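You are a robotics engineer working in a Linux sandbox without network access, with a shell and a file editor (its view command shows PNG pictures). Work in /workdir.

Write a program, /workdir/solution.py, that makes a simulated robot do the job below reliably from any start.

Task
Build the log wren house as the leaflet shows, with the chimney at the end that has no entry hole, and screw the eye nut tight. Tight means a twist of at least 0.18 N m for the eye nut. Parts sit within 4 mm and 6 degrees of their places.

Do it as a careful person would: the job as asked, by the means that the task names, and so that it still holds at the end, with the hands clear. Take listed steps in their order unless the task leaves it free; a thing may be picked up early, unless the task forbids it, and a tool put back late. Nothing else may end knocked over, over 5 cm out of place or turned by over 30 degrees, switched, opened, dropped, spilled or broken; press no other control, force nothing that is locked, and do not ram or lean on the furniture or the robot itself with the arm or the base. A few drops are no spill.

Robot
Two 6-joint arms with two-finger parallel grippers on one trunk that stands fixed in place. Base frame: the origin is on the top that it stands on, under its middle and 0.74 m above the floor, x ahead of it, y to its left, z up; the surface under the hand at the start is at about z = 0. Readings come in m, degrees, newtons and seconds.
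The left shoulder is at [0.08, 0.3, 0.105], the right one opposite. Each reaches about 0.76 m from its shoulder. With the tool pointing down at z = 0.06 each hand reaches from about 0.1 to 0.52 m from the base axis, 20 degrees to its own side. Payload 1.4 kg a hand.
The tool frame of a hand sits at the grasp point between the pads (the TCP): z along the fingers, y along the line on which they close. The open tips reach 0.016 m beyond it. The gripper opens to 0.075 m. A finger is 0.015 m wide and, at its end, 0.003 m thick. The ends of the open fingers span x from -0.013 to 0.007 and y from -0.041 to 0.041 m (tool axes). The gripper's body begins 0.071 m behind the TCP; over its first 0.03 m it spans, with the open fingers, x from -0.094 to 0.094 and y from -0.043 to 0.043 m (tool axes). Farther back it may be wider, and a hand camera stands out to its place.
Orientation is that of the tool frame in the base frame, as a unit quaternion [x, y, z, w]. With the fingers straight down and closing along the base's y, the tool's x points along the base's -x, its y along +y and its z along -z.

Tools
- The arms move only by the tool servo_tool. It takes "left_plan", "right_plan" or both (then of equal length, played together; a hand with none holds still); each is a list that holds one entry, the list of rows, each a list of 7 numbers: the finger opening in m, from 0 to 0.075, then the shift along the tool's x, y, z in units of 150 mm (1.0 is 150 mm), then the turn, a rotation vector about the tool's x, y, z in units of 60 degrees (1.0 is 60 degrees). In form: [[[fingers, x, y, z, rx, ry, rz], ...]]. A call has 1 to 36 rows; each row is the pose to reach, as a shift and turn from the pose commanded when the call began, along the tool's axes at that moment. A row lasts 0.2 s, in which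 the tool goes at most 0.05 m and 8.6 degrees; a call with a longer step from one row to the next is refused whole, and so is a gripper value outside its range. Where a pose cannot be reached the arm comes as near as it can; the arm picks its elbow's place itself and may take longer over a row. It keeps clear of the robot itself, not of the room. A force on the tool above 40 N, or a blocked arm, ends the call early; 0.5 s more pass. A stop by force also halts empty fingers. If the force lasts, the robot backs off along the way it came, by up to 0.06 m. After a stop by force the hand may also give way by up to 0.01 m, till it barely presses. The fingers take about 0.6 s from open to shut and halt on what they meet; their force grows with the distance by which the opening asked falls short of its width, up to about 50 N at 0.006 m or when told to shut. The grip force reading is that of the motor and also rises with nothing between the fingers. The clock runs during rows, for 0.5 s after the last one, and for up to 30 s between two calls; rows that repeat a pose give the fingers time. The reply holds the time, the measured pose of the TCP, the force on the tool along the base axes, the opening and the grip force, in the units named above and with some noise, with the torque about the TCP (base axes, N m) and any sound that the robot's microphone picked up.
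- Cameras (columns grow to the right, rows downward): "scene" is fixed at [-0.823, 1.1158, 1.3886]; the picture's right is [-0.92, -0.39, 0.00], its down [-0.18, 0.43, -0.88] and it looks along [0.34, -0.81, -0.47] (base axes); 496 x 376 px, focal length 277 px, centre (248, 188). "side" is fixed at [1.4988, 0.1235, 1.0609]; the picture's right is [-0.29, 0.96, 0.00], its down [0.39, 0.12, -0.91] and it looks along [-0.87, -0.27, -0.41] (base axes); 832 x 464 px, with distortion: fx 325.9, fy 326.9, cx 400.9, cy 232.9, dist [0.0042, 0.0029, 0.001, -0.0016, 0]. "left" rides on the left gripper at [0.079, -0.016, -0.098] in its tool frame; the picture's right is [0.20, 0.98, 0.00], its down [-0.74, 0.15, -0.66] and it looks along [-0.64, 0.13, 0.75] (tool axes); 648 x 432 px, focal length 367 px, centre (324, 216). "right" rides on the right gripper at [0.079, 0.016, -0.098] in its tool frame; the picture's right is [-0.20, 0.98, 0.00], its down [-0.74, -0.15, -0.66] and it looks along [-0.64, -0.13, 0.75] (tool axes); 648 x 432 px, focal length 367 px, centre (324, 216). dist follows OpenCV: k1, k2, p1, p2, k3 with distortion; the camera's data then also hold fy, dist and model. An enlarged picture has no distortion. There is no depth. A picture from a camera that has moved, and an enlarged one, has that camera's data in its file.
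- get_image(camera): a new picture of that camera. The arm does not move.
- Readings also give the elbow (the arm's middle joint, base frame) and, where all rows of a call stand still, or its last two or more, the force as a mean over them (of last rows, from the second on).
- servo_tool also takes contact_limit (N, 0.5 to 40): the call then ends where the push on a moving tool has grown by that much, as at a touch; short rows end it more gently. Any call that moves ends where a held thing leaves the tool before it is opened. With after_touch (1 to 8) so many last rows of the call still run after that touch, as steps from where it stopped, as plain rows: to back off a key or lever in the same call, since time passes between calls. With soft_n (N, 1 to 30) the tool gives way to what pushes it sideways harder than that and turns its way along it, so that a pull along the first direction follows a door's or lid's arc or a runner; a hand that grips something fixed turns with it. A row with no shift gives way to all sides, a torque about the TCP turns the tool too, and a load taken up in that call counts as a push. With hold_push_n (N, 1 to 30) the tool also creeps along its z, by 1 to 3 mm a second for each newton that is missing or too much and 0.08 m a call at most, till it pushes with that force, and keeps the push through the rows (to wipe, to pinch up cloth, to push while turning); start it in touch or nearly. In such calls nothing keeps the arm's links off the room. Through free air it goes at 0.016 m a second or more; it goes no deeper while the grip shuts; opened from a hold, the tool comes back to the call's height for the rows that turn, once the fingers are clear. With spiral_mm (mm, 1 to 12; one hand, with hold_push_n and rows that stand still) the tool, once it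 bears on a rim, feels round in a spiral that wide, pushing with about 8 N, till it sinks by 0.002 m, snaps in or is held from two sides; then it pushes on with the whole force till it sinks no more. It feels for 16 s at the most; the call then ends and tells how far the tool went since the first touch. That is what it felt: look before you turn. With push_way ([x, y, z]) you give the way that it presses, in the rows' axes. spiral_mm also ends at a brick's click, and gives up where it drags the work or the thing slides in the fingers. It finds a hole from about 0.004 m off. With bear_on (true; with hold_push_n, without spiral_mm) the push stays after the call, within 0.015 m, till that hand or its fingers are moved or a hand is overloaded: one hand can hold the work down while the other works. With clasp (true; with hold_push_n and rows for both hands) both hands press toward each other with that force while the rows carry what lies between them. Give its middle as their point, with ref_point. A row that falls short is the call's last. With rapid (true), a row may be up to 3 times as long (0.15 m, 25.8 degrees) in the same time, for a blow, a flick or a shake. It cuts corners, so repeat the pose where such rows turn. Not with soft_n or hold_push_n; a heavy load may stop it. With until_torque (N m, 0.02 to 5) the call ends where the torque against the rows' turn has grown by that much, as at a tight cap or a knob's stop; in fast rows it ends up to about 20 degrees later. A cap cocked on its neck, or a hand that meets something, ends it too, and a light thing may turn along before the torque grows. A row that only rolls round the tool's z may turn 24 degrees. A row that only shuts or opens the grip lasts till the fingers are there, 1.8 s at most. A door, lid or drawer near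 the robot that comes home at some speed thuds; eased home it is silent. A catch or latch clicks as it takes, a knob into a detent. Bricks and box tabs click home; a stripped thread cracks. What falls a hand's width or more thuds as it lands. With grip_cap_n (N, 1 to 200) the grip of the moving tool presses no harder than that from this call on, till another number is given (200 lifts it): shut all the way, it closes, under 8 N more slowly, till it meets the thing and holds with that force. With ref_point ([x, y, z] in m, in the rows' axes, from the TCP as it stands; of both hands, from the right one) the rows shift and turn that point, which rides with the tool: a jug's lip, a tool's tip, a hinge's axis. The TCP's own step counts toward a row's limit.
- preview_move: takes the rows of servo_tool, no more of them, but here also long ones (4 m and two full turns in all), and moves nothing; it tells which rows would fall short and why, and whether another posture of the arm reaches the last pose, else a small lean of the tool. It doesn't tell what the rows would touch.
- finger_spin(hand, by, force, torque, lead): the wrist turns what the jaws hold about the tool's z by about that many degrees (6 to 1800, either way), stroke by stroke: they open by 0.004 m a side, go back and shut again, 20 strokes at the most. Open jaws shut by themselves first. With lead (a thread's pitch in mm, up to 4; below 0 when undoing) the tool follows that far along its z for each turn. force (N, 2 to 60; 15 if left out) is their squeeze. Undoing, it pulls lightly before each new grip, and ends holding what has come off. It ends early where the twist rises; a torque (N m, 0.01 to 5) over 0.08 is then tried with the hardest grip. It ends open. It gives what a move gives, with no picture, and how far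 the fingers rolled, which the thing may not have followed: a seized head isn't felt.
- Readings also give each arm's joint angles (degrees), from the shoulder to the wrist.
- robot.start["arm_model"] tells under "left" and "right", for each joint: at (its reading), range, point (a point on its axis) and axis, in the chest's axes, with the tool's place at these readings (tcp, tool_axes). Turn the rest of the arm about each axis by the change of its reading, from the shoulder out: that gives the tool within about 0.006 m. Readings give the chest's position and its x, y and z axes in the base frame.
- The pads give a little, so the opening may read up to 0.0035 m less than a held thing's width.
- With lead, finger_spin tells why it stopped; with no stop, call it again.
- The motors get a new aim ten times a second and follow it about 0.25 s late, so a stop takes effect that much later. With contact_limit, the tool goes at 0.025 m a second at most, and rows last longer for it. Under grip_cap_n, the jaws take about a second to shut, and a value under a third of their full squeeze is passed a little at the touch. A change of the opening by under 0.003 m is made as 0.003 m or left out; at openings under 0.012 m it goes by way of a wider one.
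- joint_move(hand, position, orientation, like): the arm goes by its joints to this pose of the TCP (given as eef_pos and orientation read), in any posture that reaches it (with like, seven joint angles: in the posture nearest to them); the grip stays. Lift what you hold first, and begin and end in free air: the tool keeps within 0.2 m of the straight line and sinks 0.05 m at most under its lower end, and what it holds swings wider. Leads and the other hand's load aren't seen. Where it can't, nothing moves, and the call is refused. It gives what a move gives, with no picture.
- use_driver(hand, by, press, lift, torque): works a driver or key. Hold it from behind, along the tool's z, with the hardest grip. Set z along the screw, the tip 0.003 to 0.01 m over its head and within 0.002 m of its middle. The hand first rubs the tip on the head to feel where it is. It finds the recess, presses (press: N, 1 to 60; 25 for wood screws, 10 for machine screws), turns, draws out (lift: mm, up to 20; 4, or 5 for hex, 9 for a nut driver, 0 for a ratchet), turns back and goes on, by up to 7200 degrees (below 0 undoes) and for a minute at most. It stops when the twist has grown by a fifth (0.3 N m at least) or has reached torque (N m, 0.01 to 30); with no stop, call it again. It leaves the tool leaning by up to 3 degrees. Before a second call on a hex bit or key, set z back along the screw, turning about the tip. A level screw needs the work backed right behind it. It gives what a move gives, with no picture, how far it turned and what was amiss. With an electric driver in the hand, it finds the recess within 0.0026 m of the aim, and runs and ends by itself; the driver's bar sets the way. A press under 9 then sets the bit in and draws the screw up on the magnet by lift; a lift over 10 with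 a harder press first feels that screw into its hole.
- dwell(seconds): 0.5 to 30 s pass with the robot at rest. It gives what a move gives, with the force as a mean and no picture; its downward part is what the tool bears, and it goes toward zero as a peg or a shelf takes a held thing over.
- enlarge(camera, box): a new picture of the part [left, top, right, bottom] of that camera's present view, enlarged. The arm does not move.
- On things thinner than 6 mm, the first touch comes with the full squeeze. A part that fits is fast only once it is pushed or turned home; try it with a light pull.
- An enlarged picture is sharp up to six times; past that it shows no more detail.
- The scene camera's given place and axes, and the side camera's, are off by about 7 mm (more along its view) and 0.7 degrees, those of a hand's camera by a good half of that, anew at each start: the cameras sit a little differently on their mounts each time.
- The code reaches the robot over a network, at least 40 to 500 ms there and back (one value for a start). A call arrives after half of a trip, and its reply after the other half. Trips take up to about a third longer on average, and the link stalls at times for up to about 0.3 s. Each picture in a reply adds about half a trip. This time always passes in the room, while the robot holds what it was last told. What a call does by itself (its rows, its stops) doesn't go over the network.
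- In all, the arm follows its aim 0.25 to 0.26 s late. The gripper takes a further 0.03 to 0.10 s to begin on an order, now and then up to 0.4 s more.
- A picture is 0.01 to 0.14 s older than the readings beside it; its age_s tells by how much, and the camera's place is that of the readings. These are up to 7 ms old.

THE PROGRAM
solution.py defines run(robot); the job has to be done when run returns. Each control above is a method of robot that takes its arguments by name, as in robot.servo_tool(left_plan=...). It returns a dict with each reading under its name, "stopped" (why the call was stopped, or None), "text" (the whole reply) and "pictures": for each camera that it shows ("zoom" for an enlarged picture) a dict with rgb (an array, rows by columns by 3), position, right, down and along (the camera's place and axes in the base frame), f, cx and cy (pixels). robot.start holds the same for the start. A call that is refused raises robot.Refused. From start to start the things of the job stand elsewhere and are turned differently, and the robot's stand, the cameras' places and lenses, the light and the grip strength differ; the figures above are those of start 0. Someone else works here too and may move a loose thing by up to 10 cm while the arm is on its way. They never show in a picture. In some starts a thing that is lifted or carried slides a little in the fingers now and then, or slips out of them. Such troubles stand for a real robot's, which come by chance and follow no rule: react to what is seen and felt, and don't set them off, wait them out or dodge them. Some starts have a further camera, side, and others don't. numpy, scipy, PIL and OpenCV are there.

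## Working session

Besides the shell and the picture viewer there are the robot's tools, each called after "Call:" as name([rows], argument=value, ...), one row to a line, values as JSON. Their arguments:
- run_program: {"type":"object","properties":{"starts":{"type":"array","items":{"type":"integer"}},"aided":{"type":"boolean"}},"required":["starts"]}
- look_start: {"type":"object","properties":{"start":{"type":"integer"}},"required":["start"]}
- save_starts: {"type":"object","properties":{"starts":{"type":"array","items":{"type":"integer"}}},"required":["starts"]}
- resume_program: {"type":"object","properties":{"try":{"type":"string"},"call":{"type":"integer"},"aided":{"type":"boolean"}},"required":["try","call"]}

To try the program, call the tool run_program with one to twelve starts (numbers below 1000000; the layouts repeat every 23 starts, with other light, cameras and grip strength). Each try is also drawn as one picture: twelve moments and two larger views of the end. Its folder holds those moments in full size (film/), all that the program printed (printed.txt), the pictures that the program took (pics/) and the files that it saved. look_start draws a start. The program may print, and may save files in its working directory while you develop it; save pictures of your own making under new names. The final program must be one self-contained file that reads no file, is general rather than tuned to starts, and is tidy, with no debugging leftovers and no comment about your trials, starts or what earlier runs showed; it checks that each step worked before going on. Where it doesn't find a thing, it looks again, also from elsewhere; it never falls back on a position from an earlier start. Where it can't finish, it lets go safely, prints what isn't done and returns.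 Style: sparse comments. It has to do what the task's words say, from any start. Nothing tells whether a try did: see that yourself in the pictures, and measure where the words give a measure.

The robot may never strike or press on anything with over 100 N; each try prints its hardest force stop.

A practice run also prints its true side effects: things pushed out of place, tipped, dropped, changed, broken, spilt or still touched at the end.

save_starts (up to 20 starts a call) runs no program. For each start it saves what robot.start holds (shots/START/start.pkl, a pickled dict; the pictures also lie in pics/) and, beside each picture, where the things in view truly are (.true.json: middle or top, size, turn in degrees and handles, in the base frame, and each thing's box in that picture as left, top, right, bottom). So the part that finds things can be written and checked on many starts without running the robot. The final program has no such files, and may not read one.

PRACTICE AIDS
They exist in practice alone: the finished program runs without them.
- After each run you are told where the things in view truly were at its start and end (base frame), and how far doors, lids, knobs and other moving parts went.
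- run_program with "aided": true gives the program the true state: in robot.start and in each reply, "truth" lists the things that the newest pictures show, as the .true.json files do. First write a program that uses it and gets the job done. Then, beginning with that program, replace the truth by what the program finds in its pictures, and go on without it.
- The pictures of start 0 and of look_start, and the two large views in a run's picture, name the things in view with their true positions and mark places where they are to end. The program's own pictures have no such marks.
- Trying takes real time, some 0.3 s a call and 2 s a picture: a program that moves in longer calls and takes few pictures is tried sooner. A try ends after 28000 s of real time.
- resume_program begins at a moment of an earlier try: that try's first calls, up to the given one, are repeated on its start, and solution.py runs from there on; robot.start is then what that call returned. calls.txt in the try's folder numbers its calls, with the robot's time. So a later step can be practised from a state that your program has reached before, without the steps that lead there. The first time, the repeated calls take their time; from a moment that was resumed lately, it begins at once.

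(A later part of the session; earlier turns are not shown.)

View /workdir/v/a.png

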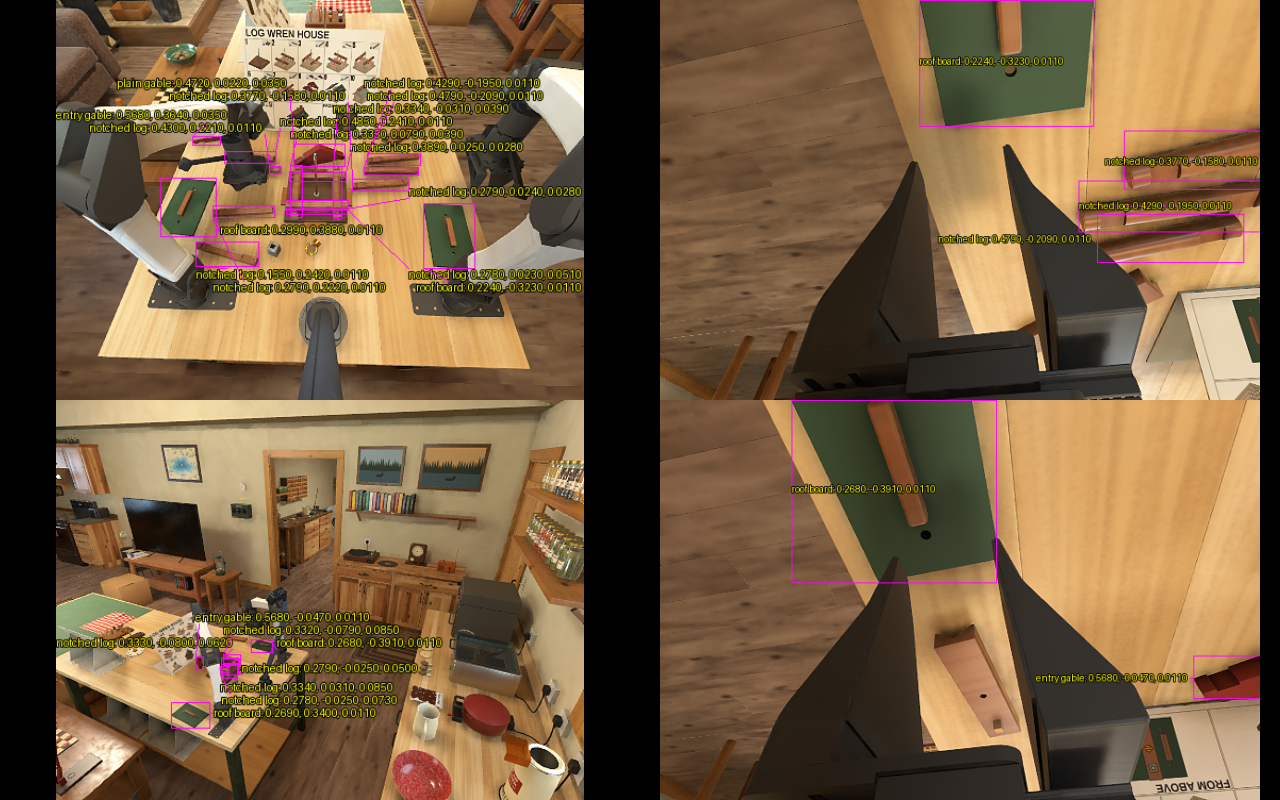

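```bash
cd /workdir; ls; ls src dev; wc -l src/*.py; cat src/a_geo.py src/b_shapes.py
```

```text
dev
pics
runs
shots
solution.py
src
start0
v
dev:
__pycache__
boot.py
cal.py
cal1.pkl
cal1f.pkl
cal2.pkl
cal6.pkl
dimfit.py
ed.py
fake.py
fitkin.py
gen2.py
genviews.py
genviews2.py
grip_views.pkl
guard.pkl
kin.py
kin0.py
lib.py
mech.py
plane.py
plot.py
scene1.pkl
sfm.py
sheet.py
show.py
sum.py
t1.py
t10.py
t11.py
t12.py
t13.py
t14.py
t15.py
t16.py
t17.py
t18.py
t19.py
t2.py
t20.py
t21.py
t22.py
t23.py
t24.py
t25.py
t26.py
t27.py
t28.py
t29.py
t3.py
t30.py
t31.py
t32.py
t33.py
t34.py
t35.py
t36.py
t4.py
t5.py
t6.py
t7.py
t8.py
t9.py
truecam.py
views.pkl

src:
a_geo.py
b_shapes.py
c_vision.py
d_detect.py
e_motion.py
f_look.py
f_survey.py
g_task.py
  158 src/a_geo.py
  254 src/b_shapes.py
  342 src/c_vision.py
  151 src/d_detect.py
  251 src/e_motion.py
   65 src/f_look.py
  222 src/f_survey.py
  298 src/g_task.py
 1741 total
"""Builds the log wren house with two arms, guided by their hand cameras."""
import copy
import itertools
import math
from functools import partial

import cv2
import numpy as np
from scipy.linalg import block_diag
from scipy.spatial import ConvexHull
from scipy.spatial.transform import Rotation

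MM = 0.001
DEG = math.pi / 180
EX, EY, EZ = np.eye(3)
DOWN = np.diag([-1.0, 1.0, -1.0])


# ---------------------------------------------------------------- geometry

def rot(v):
    return cv2.Rodrigues(np.array(v, float))[0]


def rotvec(R):
    return Rotation.from_matrix(R[:3, :3]).as_rotvec()


def about(axis, angle):
    """Rotation about a coordinate axis, for one angle or a stack of them."""
    c, s = np.cos(angle), np.sin(angle)
    R, i, j = np.zeros(np.shape(angle) + (3, 3)), (axis + 1) % 3, (axis + 2) % 3
    R[..., axis, axis], R[..., i, i], R[..., j, j], R[..., j, i], R[..., i, j] = 1, c, c, s, -s
    return R


def frame(R=np.eye(3), t=(0, 0, 0)):
    T = np.zeros(np.broadcast_shapes(np.shape(R)[:-2], np.shape(t)[:-1]) + (4, 4))
    T[..., :3, :3], T[..., :3, 3], T[..., 3, 3] = R, t, 1
    return T


def shift(*t):
    return frame(t=t if len(t) == 3 else t[0])


def turn(v):
    return frame(rot(v))


def inv(T):
    return frame(T[:3, :3].T, -T[:3, :3].T @ T[:3, 3])


def put(T, points):
    """Points moved by a pose; a stack of poses gives a stack of results."""
    t = T[..., :3, 3] if np.ndim(points) == 1 or T.ndim == 2 else T[..., None, :3, 3]
    return np.asarray(points) @ np.swapaxes(T[..., :3, :3], -1, -2) + t


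def unit(v):
    v = np.asarray(v, float)
    return v / np.maximum(np.linalg.norm(v, axis=-1, keepdims=True), 1e-12)


def norm(v):
    return np.linalg.norm(v, axis=-1)


def cross(a, b):
    return np.stack([a[..., 1] * b[..., 2] - a[..., 2] * b[..., 1],
                     a[..., 2] * b[..., 0] - a[..., 0] * b[..., 2],
                     a[..., 0] * b[..., 1] - a[..., 1] * b[..., 0]], -1)


def wrap(a, period=2 * math.pi):
    return (a + period / 2) % period - period / 2


def yaw_of(T):
    return math.atan2(T[1, 0], T[0, 0])


def flat(x, y, yaw, z=0.0):
    return frame(about(2, yaw), np.stack(np.broadcast_arrays(x, y, z), -1))


def blend(A, B, t):
    R = rot(t * rotvec(B[:3, :3] @ A[:3, :3].T)) @ A[:3, :3]
    return frame(R, A[:3, 3] + t * (B[:3, 3] - A[:3, 3]))


def gap(A, B):
    return norm(A[:3, 3] - B[:3, 3]), norm(rotvec(A[:3, :3] @ B[:3, :3].T))


def twists(T):
    """Base-frame twists of small shifts along and turns about the axes of T."""
    R = T[:3, :3]
    return np.block([[R, cross(T[:3, 3], R.T).T], [np.zeros((3, 3)), R]])


# ---------------------------------------------------------------- kinematics

UPPER, FORE, FORE_UP, WRIST = 0.264, 0.245, 0.060, 0.074
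TCP_FROM_WRIST = np.array([0.044, 0.0, 0.1662])
TOOL_AHEAD = np.array([[0, 0, 1], [0, 1, 0], [-1, 0, 0]], float)


def joint_limits(side):
    base = (-173, 148) if side > 0 else (-148, 173)
    return np.array([base, (-88, 118), (2, 175), (-88, 88), (-88, 88), (-118, 118)]).T * DEG


def forward(side, q):
    """Tool pose, and a point and the axis of each joint."""
    q = np.moveaxis(q, -1, 0)
    R1 = about(2, q[0])
    R3 = R1 @ about(1, q[1] + q[2] - math.pi / 2)
    R4 = R3 @ about(1, q[3])
    R5 = R4 @ about(2, q[4])
    R = R5 @ about(0, q[5]) @ TOOL_AHEAD
    p1 = R1[..., 2] * 0.105 + (0.06, 0.3 * side, 0)
    p2 = p1 + R1[..., 0] * 0.02
    p3 = p2 + UPPER * (R1 @ about(1, q[1]))[..., 2]
    p4 = p3 + R3 @ (FORE, 0, FORE_UP)
    p5 = p4 + WRIST * R4[..., 0]
    axes = np.stack([R1[..., 2], R1[..., 1], R1[..., 1], R1[..., 1], R4[..., 2], R5[..., 0]], -2)
    return frame(R, p5 + R @ TCP_FROM_WRIST), np.stack([p1, p2, p3, p4, p5, p5], -2), axes


def inverse(side, T):
    """Joint angles for one tool pose or a stack of them; NaN where out of reach."""
    R = T[..., :3, :3]
    w = T[..., :3, 3] - R @ TCP_FROM_WRIST - (0.06, 0.3 * side, 0.105)
    q1 = np.arctan2(w[..., 1], w[..., 0])
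    c, s = np.cos(q1), np.sin(q1)
    out = R[..., 0, 2] * c + R[..., 1, 2] * s
    across = R[..., 1, :] * c[..., None] - R[..., 0, :] * s[..., None]
    pitch = wrap(np.arctan2(-R[..., 2, 2], out) - 1) + 1
    q5 = np.arcsin(np.clip(across[..., 2], -1, 1))
    q6 = np.arctan2(across[..., 0], across[..., 1])
    r = np.hypot(w[..., 0], w[..., 1]) - 0.02 - WRIST * np.cos(pitch)
    z = w[..., 2] + WRIST * np.sin(pitch)
    d, fore = np.hypot(r, z), math.hypot(FORE, FORE_UP)
    with np.errstate(invalid="ignore"):
        q2 = np.arctan2(r, z) - np.arccos((UPPER ** 2 + d * d - fore ** 2) / (2 * UPPER * d))
        q3 = np.arccos((d * d - UPPER ** 2 - fore ** 2) / (2 * UPPER * fore)) + math.atan2(FORE_UP, FORE)
    return np.stack([q1, q2, q3, pitch - q2 - q3 + math.pi / 2, q5, q6], -1)


def leeway(side, q):
    """Angle left to the nearest joint limit; the elbow is kept off its straight line."""
    low, high = joint_limits(side)
    low[2] = 24 * DEG
    return np.nan_to_num(np.minimum(q - low, high - q).min(-1), nan=-1.0)


# ---------------------------------------------------------------- shapes of the parts

class Shape:
    """Convex pieces and marked lines (mm), sampled along their edges."""

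    def __init__(self, pieces, marks=(), step=2.0):
        self.pieces = [np.array(p, float) * MM for p in pieces]
        self.planes, edges = [], []
        for k, V in enumerate(self.pieces):
            hull = ConvexHull(V)
            eq = hull.equations
            self.planes.append(eq[np.unique(eq.round(5) + 0.0, axis=0, return_index=True)[1]])
            for i, corners in enumerate(hull.simplices):
                for n, j in enumerate(hull.neighbors[i]):
                    if j > i and eq[i, :3] @ eq[j, :3] < 0.99999:
                        edges.append((*V[np.delete(corners, n)], eq[i, :3], eq[j, :3], k))
        for line, normal in marks:
            line = np.array(line, float) * MM
            edges += [(a, b, unit(normal), unit(normal), -1) for a, b in zip(line, line[1:])]
        a, b, n1, n2, owner = map(np.array, zip(*edges))
        count = np.ceil(norm(b - a) / (step * MM) - 1e-6).astype(int)
        e = np.repeat(np.arange(len(a)), count)
        t = np.concatenate([(np.arange(n) + 0.5) / n for n in count])
        points = a[e] + t[:, None] * (b - a)[e]
        keep = np.ones(len(e), bool)
        for k, planes in enumerate(self.planes):
            buried = (points @ planes[:, :3].T + planes[:, 3]).max(1) < 2e-5
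            keep &= ~buried | (owner[e] == k) | (owner[e] < 0)
        e = e[keep]
        self.points, self.along, self.n1, self.n2 = points[keep], unit(b - a)[e], n1[e], n2[e]
        self.crease = ((n1 * n2).sum(1) < 0.55)[e] | (owner[e] < 0)
        self.length = (norm(b - a) / count)[e]
        self.corners = np.vstack(self.pieces)
        self.low, self.high = self.corners.min(0), self.corners.max(0)
        self.middle = (self.low + self.high) / 2
        self.radius, self.long = norm(self.corners - self.middle).max(), np.eye(3)[np.argmax(self.high - self.low)]
        self.balls = self.points[np.unique((self.points / (9 * MM)).round(), axis=0, return_index=True)[1]]
        self.bounds = np.c_[np.r_[np.eye(3), -np.eye(3)], np.r_[-self.high, self.low]]
        random = np.random.default_rng(0)
        some = np.searchsorted(np.cumsum(self.length), (np.arange(64) + random.random(64)) / 64 * self.length.sum())
        centres = np.array([p.mean(0) for p in self.pieces])[np.maximum(owner[e][some], 0)]
        skin, outward = self.points[some], unit(self.n1 + self.n2)[some]
        core = skin - 1.2 * MM * outward + (centres - skin) * 0.7 * random.random((64, 1)) ** 3
        self.probes = np.r_[core, skin + 7 * MM * outward]

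    def distance(self, points, within):
        """Lower bound of each point's distance, tight for those within the given ones; negative inside."""
        d = np.abs(points - self.middle) - (self.high - self.low) / 2
        d = norm(np.maximum(d, 0)) + np.minimum(d.max(-1), 0)
        near = d < within
        if near.any():
            exact = np.min([(points[near] @ p[:, :3].T + p[:, 3]).max(-1) for p in self.planes], axis=0)
            d[near] = np.maximum(d[near], exact)
        return d


def box(x, y, z):
    spans = [(-v / 2, v / 2) if np.isscalar(v) else v for v in (x, y, z)]
    return np.array(list(itertools.product(*spans)), float)


def circle(radius, n=16):
    t = np.arange(n + 1) * 2 * math.pi / n
    return radius * np.c_[np.cos(t), np.sin(t)]


def prism(outline, axis, *levels):
    return np.vstack([np.insert(np.array(outline, float), axis, v, axis=1) for v in levels])


def lathe(*rings):
    return np.vstack([prism(circle(r)[:-1], 2, z) for r, z in rings])


def square(side):
    return side / 2 * np.array([(-1, -1), (1, -1), (1, 1), (-1, 1), (-1, -1)])


DIM = dict(
    log_l=80, log_w=10.35, log_h=10.55, log_e=2.42, notch_c=55, notch_w=22.5, floor=5.35,
    base_x=84.65, base_y=84.55, base_z=14.9, sill_z=16.6, sill_c=55, rod_r=2.8, rod_z=180, washer=8,
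    cleat_l=59.4, cleat_w=13.7, cleat_z=7.5, cleat_x=85.9, cleat_y=85.9,
    gable_l=79.6, gable_t=10.25, eave=12.4, apex=68.25, gable_n=5.5, gable_c=55, gable_w=22.5,
    peg_s=59.2, peg_r=3.05, peg_l=11.2, entry_z=30.7, entry_r=13.9,
    roof_l=90, roof_w=52.55, roof_t=5.6, handle_l=79.4, handle_w=13.5, handle_z=21.5, handle_y=0,
    hole_c=55.1, hole_y=0, hole_r=3.9,
    ridge_l=92.7, ridge_w=20.6, ridge_h=19.1, ridge_v=12.6, ridge_f=18.3, ridge_r=3.7, stub_x=58, stub_w=9.7,
    stub_z=31, chimney_w=24.3, chimney_h=33.3, flue=11.2,
    collar_r=10.5, collar_h=10.9, ring_z=26.45, ring_r=13.45, wire=3.1,
    fz0=14, fz1=-12.4, fz2=-38, fz3=-54.6, fx0=6.3, fx4=6.6, fb0=-4.3, fb1=-30.3, fb2=-50, fi0=-0.4, fi4=3.6,
    fo0=2.9, fo1=7.5, fo2=18.1, fo3=25)


def log_pieces(d, bottom=None):
    def outline(z):
        y = d["log_w"] * np.maximum(1 - np.abs(z / d["log_h"]) ** d["log_e"], 0) ** (1 / d["log_e"])
        return np.r_[np.c_[y, z], np.c_[-y, z]]
    half = np.r_[0.45 * d["floor"], d["floor"], d["log_h"] * np.array([0.68, 0.82, 0.92, 0.98, 1.0])]
    z = np.r_[0.0, half, -half] if bottom is None else np.r_[half, bottom]
    full, band = outline(z), outline(z[np.abs(z) <= d["floor"]])
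    inner, outer = d["notch_c"] - d["notch_w"] / 2, d["notch_c"] + d["notch_w"] / 2
    pieces, marks, w = [prism(full, 0, -inner, inner)], [], outline(half[1:2])[0, 0]
    for s in (1, -1):
        pieces += [prism(band, 0, s * inner, s * outer), prism(full, 0, s * outer, s * d["log_l"])]
        for x, up in itertools.product((inner, outer), (1, -1) if bottom is None else (1,)):
            marks.append(([(s * x, -w, up * d["floor"]), (s * x, w, up * d["floor"])], EZ * up))
    return pieces, marks


def base_pieces(d):
    pieces = [box(2 * d["base_x"], 2 * d["base_y"], (0, d["base_z"])),
              lathe((d["rod_r"], d["base_z"]), (d["rod_r"], d["rod_z"] - 1.5), (d["rod_r"] - 1, d["rod_z"]))]
    marks = [(prism(circle(d["washer"]), 2, d["base_z"] + 1), EZ)]
    for s in (1, -1):
        at = np.array([0, s * d["sill_c"], d["sill_z"]])
        sill, lines = log_pieces(d, bottom=d["base_z"] - d["sill_z"])
        pieces += [p + at for p in sill]
        marks += [(line + at, normal) for line, normal in lines]
    return pieces, marks


def plate_pieces(d):
    return base_pieces(d)[0][:1] + cleat_pieces(d)[0], []


def cleat_pieces(d):
    out, z = np.array([0, d["cleat_w"]]), (0, d["cleat_z"])
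    return [p for s in (1, -1) for p in (box(s * (d["cleat_x"] + out), d["cleat_l"], z),
                                         box(d["cleat_l"], s * (d["cleat_y"] + out), z))], []


def gable_pieces(d, entry):
    end, n, t = d["gable_l"], d["gable_n"], d["gable_t"]
    inner, outer = d["gable_c"] - d["gable_w"] / 2, d["gable_c"] + d["gable_w"] / 2
    slope = math.atan2(d["apex"] - d["eave"], end)
    pieces = [prism([(-end, n), (end, n), (end, d["eave"]), (0, d["apex"]), (-end, d["eave"])], 1, -t, t),
              box(2 * inner, 2 * t, (0, n))]
    marks = []
    for s in (1, -1):
        peg = lathe((d["peg_r"], 0), (d["peg_r"], d["peg_l"] - 0.8), (d["peg_r"] - 0.8, d["peg_l"]))
        pieces += [box((s * outer, s * end), 2 * t, (0, n)),
                   (peg + EX * s * d["peg_s"]) @ rot(EY * s * slope).T + EZ * d["apex"]]
        if entry:
            marks.append((prism(circle(d["entry_r"], 24) + (0, d["entry_z"]), 1, s * t), EY * s))
    return pieces, marks


def roof_pieces(d):
    w, z = d["handle_w"] / 2, d["handle_z"]
    section = np.array([(s * y, h) for s in (1, -1) for y, h in ((w, d["roof_t"]), (w, z - 2), (w - 2, z))])
    handle = prism(section + (d["handle_y"], 0), 0, -d["handle_l"] / 2, d["handle_l"] / 2)
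    holes = [(prism(circle(d["hole_r"]) + (s * d["hole_c"], d["hole_y"]), 2, d["roof_t"]), EZ) for s in (1, -1)]
    return [box(2 * d["roof_l"], 2 * d["roof_w"], (0, d["roof_t"])), handle], holes


def ridge_pieces(d):
    w, h = d["ridge_w"], d["ridge_h"]
    halves = [prism([(0, d["ridge_v"]), (s * d["ridge_f"], 0), (s * w, 0), (s * w, h), (0, h)],
                    0, -d["ridge_l"], d["ridge_l"]) for s in (1, -1)]
    stub = box(d["stub_w"], d["stub_w"], (h, d["stub_z"])) + EX * d["stub_x"]
    return halves + [stub], [(prism(circle(d["ridge_r"]), 2, h), EZ)]


def chimney_pieces(d):
    w, h = d["chimney_w"], d["chimney_h"]
    return [box(w, w, (0, h))], [(prism(square(d["flue"]), 2, z), EZ * s) for z, s in ((0, -1), (h, 1))]


def nut_pieces(d):
    r, h = d["collar_r"], d["collar_h"]
    wire = circle(d["wire"], 12)[:-1]
    hoops = [np.c_[c * (d["ring_r"] + wire[:, 0]), wire[:, 1], d["ring_z"] + s * (d["ring_r"] + wire[:, 0])]
             for c, s in circle(1)]
    collar = lathe((r - 0.8, 0), (r, 0.8), (r, h - 0.8), (r - 0.8, h))
    return [collar] + [np.r_[a, b] for a, b in zip(hoops, hoops[1:])], [(prism(circle(3.3), 2, 0), -EZ)]


def finger_pieces(d, side):
    def section(z, back, outer):
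        t = (d["fz0"] - z) / 78
        front, inner = d["fx0"] + t * (d["fx4"] - d["fx0"]), d["fi0"] + t * (d["fi4"] - d["fi0"])
        return box((back, front), (side * inner, side * outer), (z, z))
    levels = [section(d["fz0"], d["fb0"], d["fo0"]), section(d["fz1"], d["fb1"], d["fo1"]),
              section(d["fz2"], d["fb2"], d["fo2"]), section(d["fz3"], -94, d["fo3"]), section(-62, -94, d["fo3"])]
    return [np.r_[a, b] for a, b in zip(levels, levels[1:])], []


def robot_pieces(d):
    mast = [lathe((24, 0), (24, 700)), lathe((58, 0), (58, 22))]
    return mast + [box((-40, 48), (s * 205, s * 395), (0, 22)) + EX * 60 for s in (1, -1)], []


def leaflet_pieces(d, back):
    return [prism([(0, 0), (back, 0), (168, 261), (168, 262)], 1, -206, 206)], []


def unseen_pieces(d):
    """Where things may stand before the table has been looked at."""
    return [box((0, 750), 940, (0, 60)), box((260, 360), 100, (0, 185)), box((570, 800), 600, (0, 270))], []


BUILD = dict(leaflet=lambda d: leaflet_pieces(d, 1), easel=lambda d: leaflet_pieces(d, 300),
             board=lambda d: (roof_pieces(d)[0][:1], []), unseen=unseen_pieces, palm=lambda d: ([box((-95, 10), 128, (-86, -61))], []), stand=robot_pieces,
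             finger1=lambda d: finger_pieces(d, 1), finger2=lambda d: finger_pieces(d, -1),
             log=log_pieces, base=base_pieces, plate=plate_pieces, cleats=cleat_pieces, roof=roof_pieces, ridge=ridge_pieces,
             plain=lambda d: gable_pieces(d, False), entry=lambda d: gable_pieces(d, True),
             chimney=chimney_pieces, nut=nut_pieces)
SHAPES = {kind: Shape(*build(DIM), step=1.0 if kind in ("nut", "chimney") else 2.0)
          for kind, build in BUILD.items()}


def finger_balls():
    balls = []
    for z in (14.2, 10, 5, 0, -6, -12, -19, -27, -37, -50):
        back, inner, outer = (np.interp(z, (-55, -38, -12, 14), v) for v in (
            (-94, -52, -30.5, -4.5), (3, 2, 1, 0), (25, 18, 7.5, 3)))
        r = (outer - inner) / 2 + 0.3
        count = int((7 - back) / max(5, 1.6 * r)) + 1
        balls += [(x, (inner + outer) / 2, z, r) for x in np.linspace(back + r, 7 - r, count)]
    return np.array(balls) * MM


FINGER_BALLS = finger_balls()
PALM_BALLS = np.array([(x, y, -74, 14) for x in np.linspace(-84, -3, 6) for y in (-31, -10, 10, 31)]) * MM
WRIST_BALLS = np.array([(-44, 0, z, 31) for z in (-100, -130, -160, -185)] + [(-80, 0, -95, 19), (85, -16, -108, 17)]
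                       + [(x, -0.15 * x - 3, 0.1 * x - 118, 7) for x in range(-8, 70, 12)]) * MM


def hand_balls(opening):
    finger = FINGER_BALLS + (0, opening / 2, 0, 0)
    return np.r_[finger, finger * (1, -1, 1, 1), PALM_BALLS]


def fold_gap(side, T, points):
    """How far the hand is from where the robot's own guard halts it before its shoulder and upper arm."""
    shoulder, elbow = points[:, 1], points[:, 2]
    core = np.stack([shoulder - 0.05 * EZ] + [shoulder + t * (elbow - shoulder) for t in (0, 0.15, 0.3, 0.45)], 1)
    core = (core - T[:, None, :3, 3]) @ T[:, :3, :3] / MM
    boxes = ((-81, -61, -200), (5, 61, -47)), ((-5, -43, -60), (5, 43, 11))
    gaps = [norm(core - np.clip(core, *b)) for b in boxes] + [norm(core - (81, -16 * side, -108)) - 17]
    return (np.min(gaps, axis=0) - (50, 54, 53, 45, 50)).min(1) * MM


def arm_balls(side, T, points, axes):
    """Centres and radii of balls that cover an arm behind its fingers."""
    shoulder, elbow, wrist, hand = (points[..., k, :] for k in (1, 2, 3, 4))
    motor = hand + 0.062 * axes[..., 4, :]
    links = [(motor, 0.04), (motor + 0.3 * (wrist - hand), 0.042), (wrist, 0.043), (elbow, 0.06)]
    links += [(elbow + t * (wrist - elbow), 0.044) for t in (0.2, 0.4, 0.6, 0.8)]
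    links += [(shoulder + t * (elbow - shoulder), 0.05) for t in (0.3, 0.55, 0.8)]
    centres = np.concatenate([put(T, WRIST_BALLS[:, :3] * (1, side, 1)), np.stack([c for c, _ in links], -2)], -2)
    return centres, np.r_[WRIST_BALLS[:, 3], [r for _, r in links]]
```

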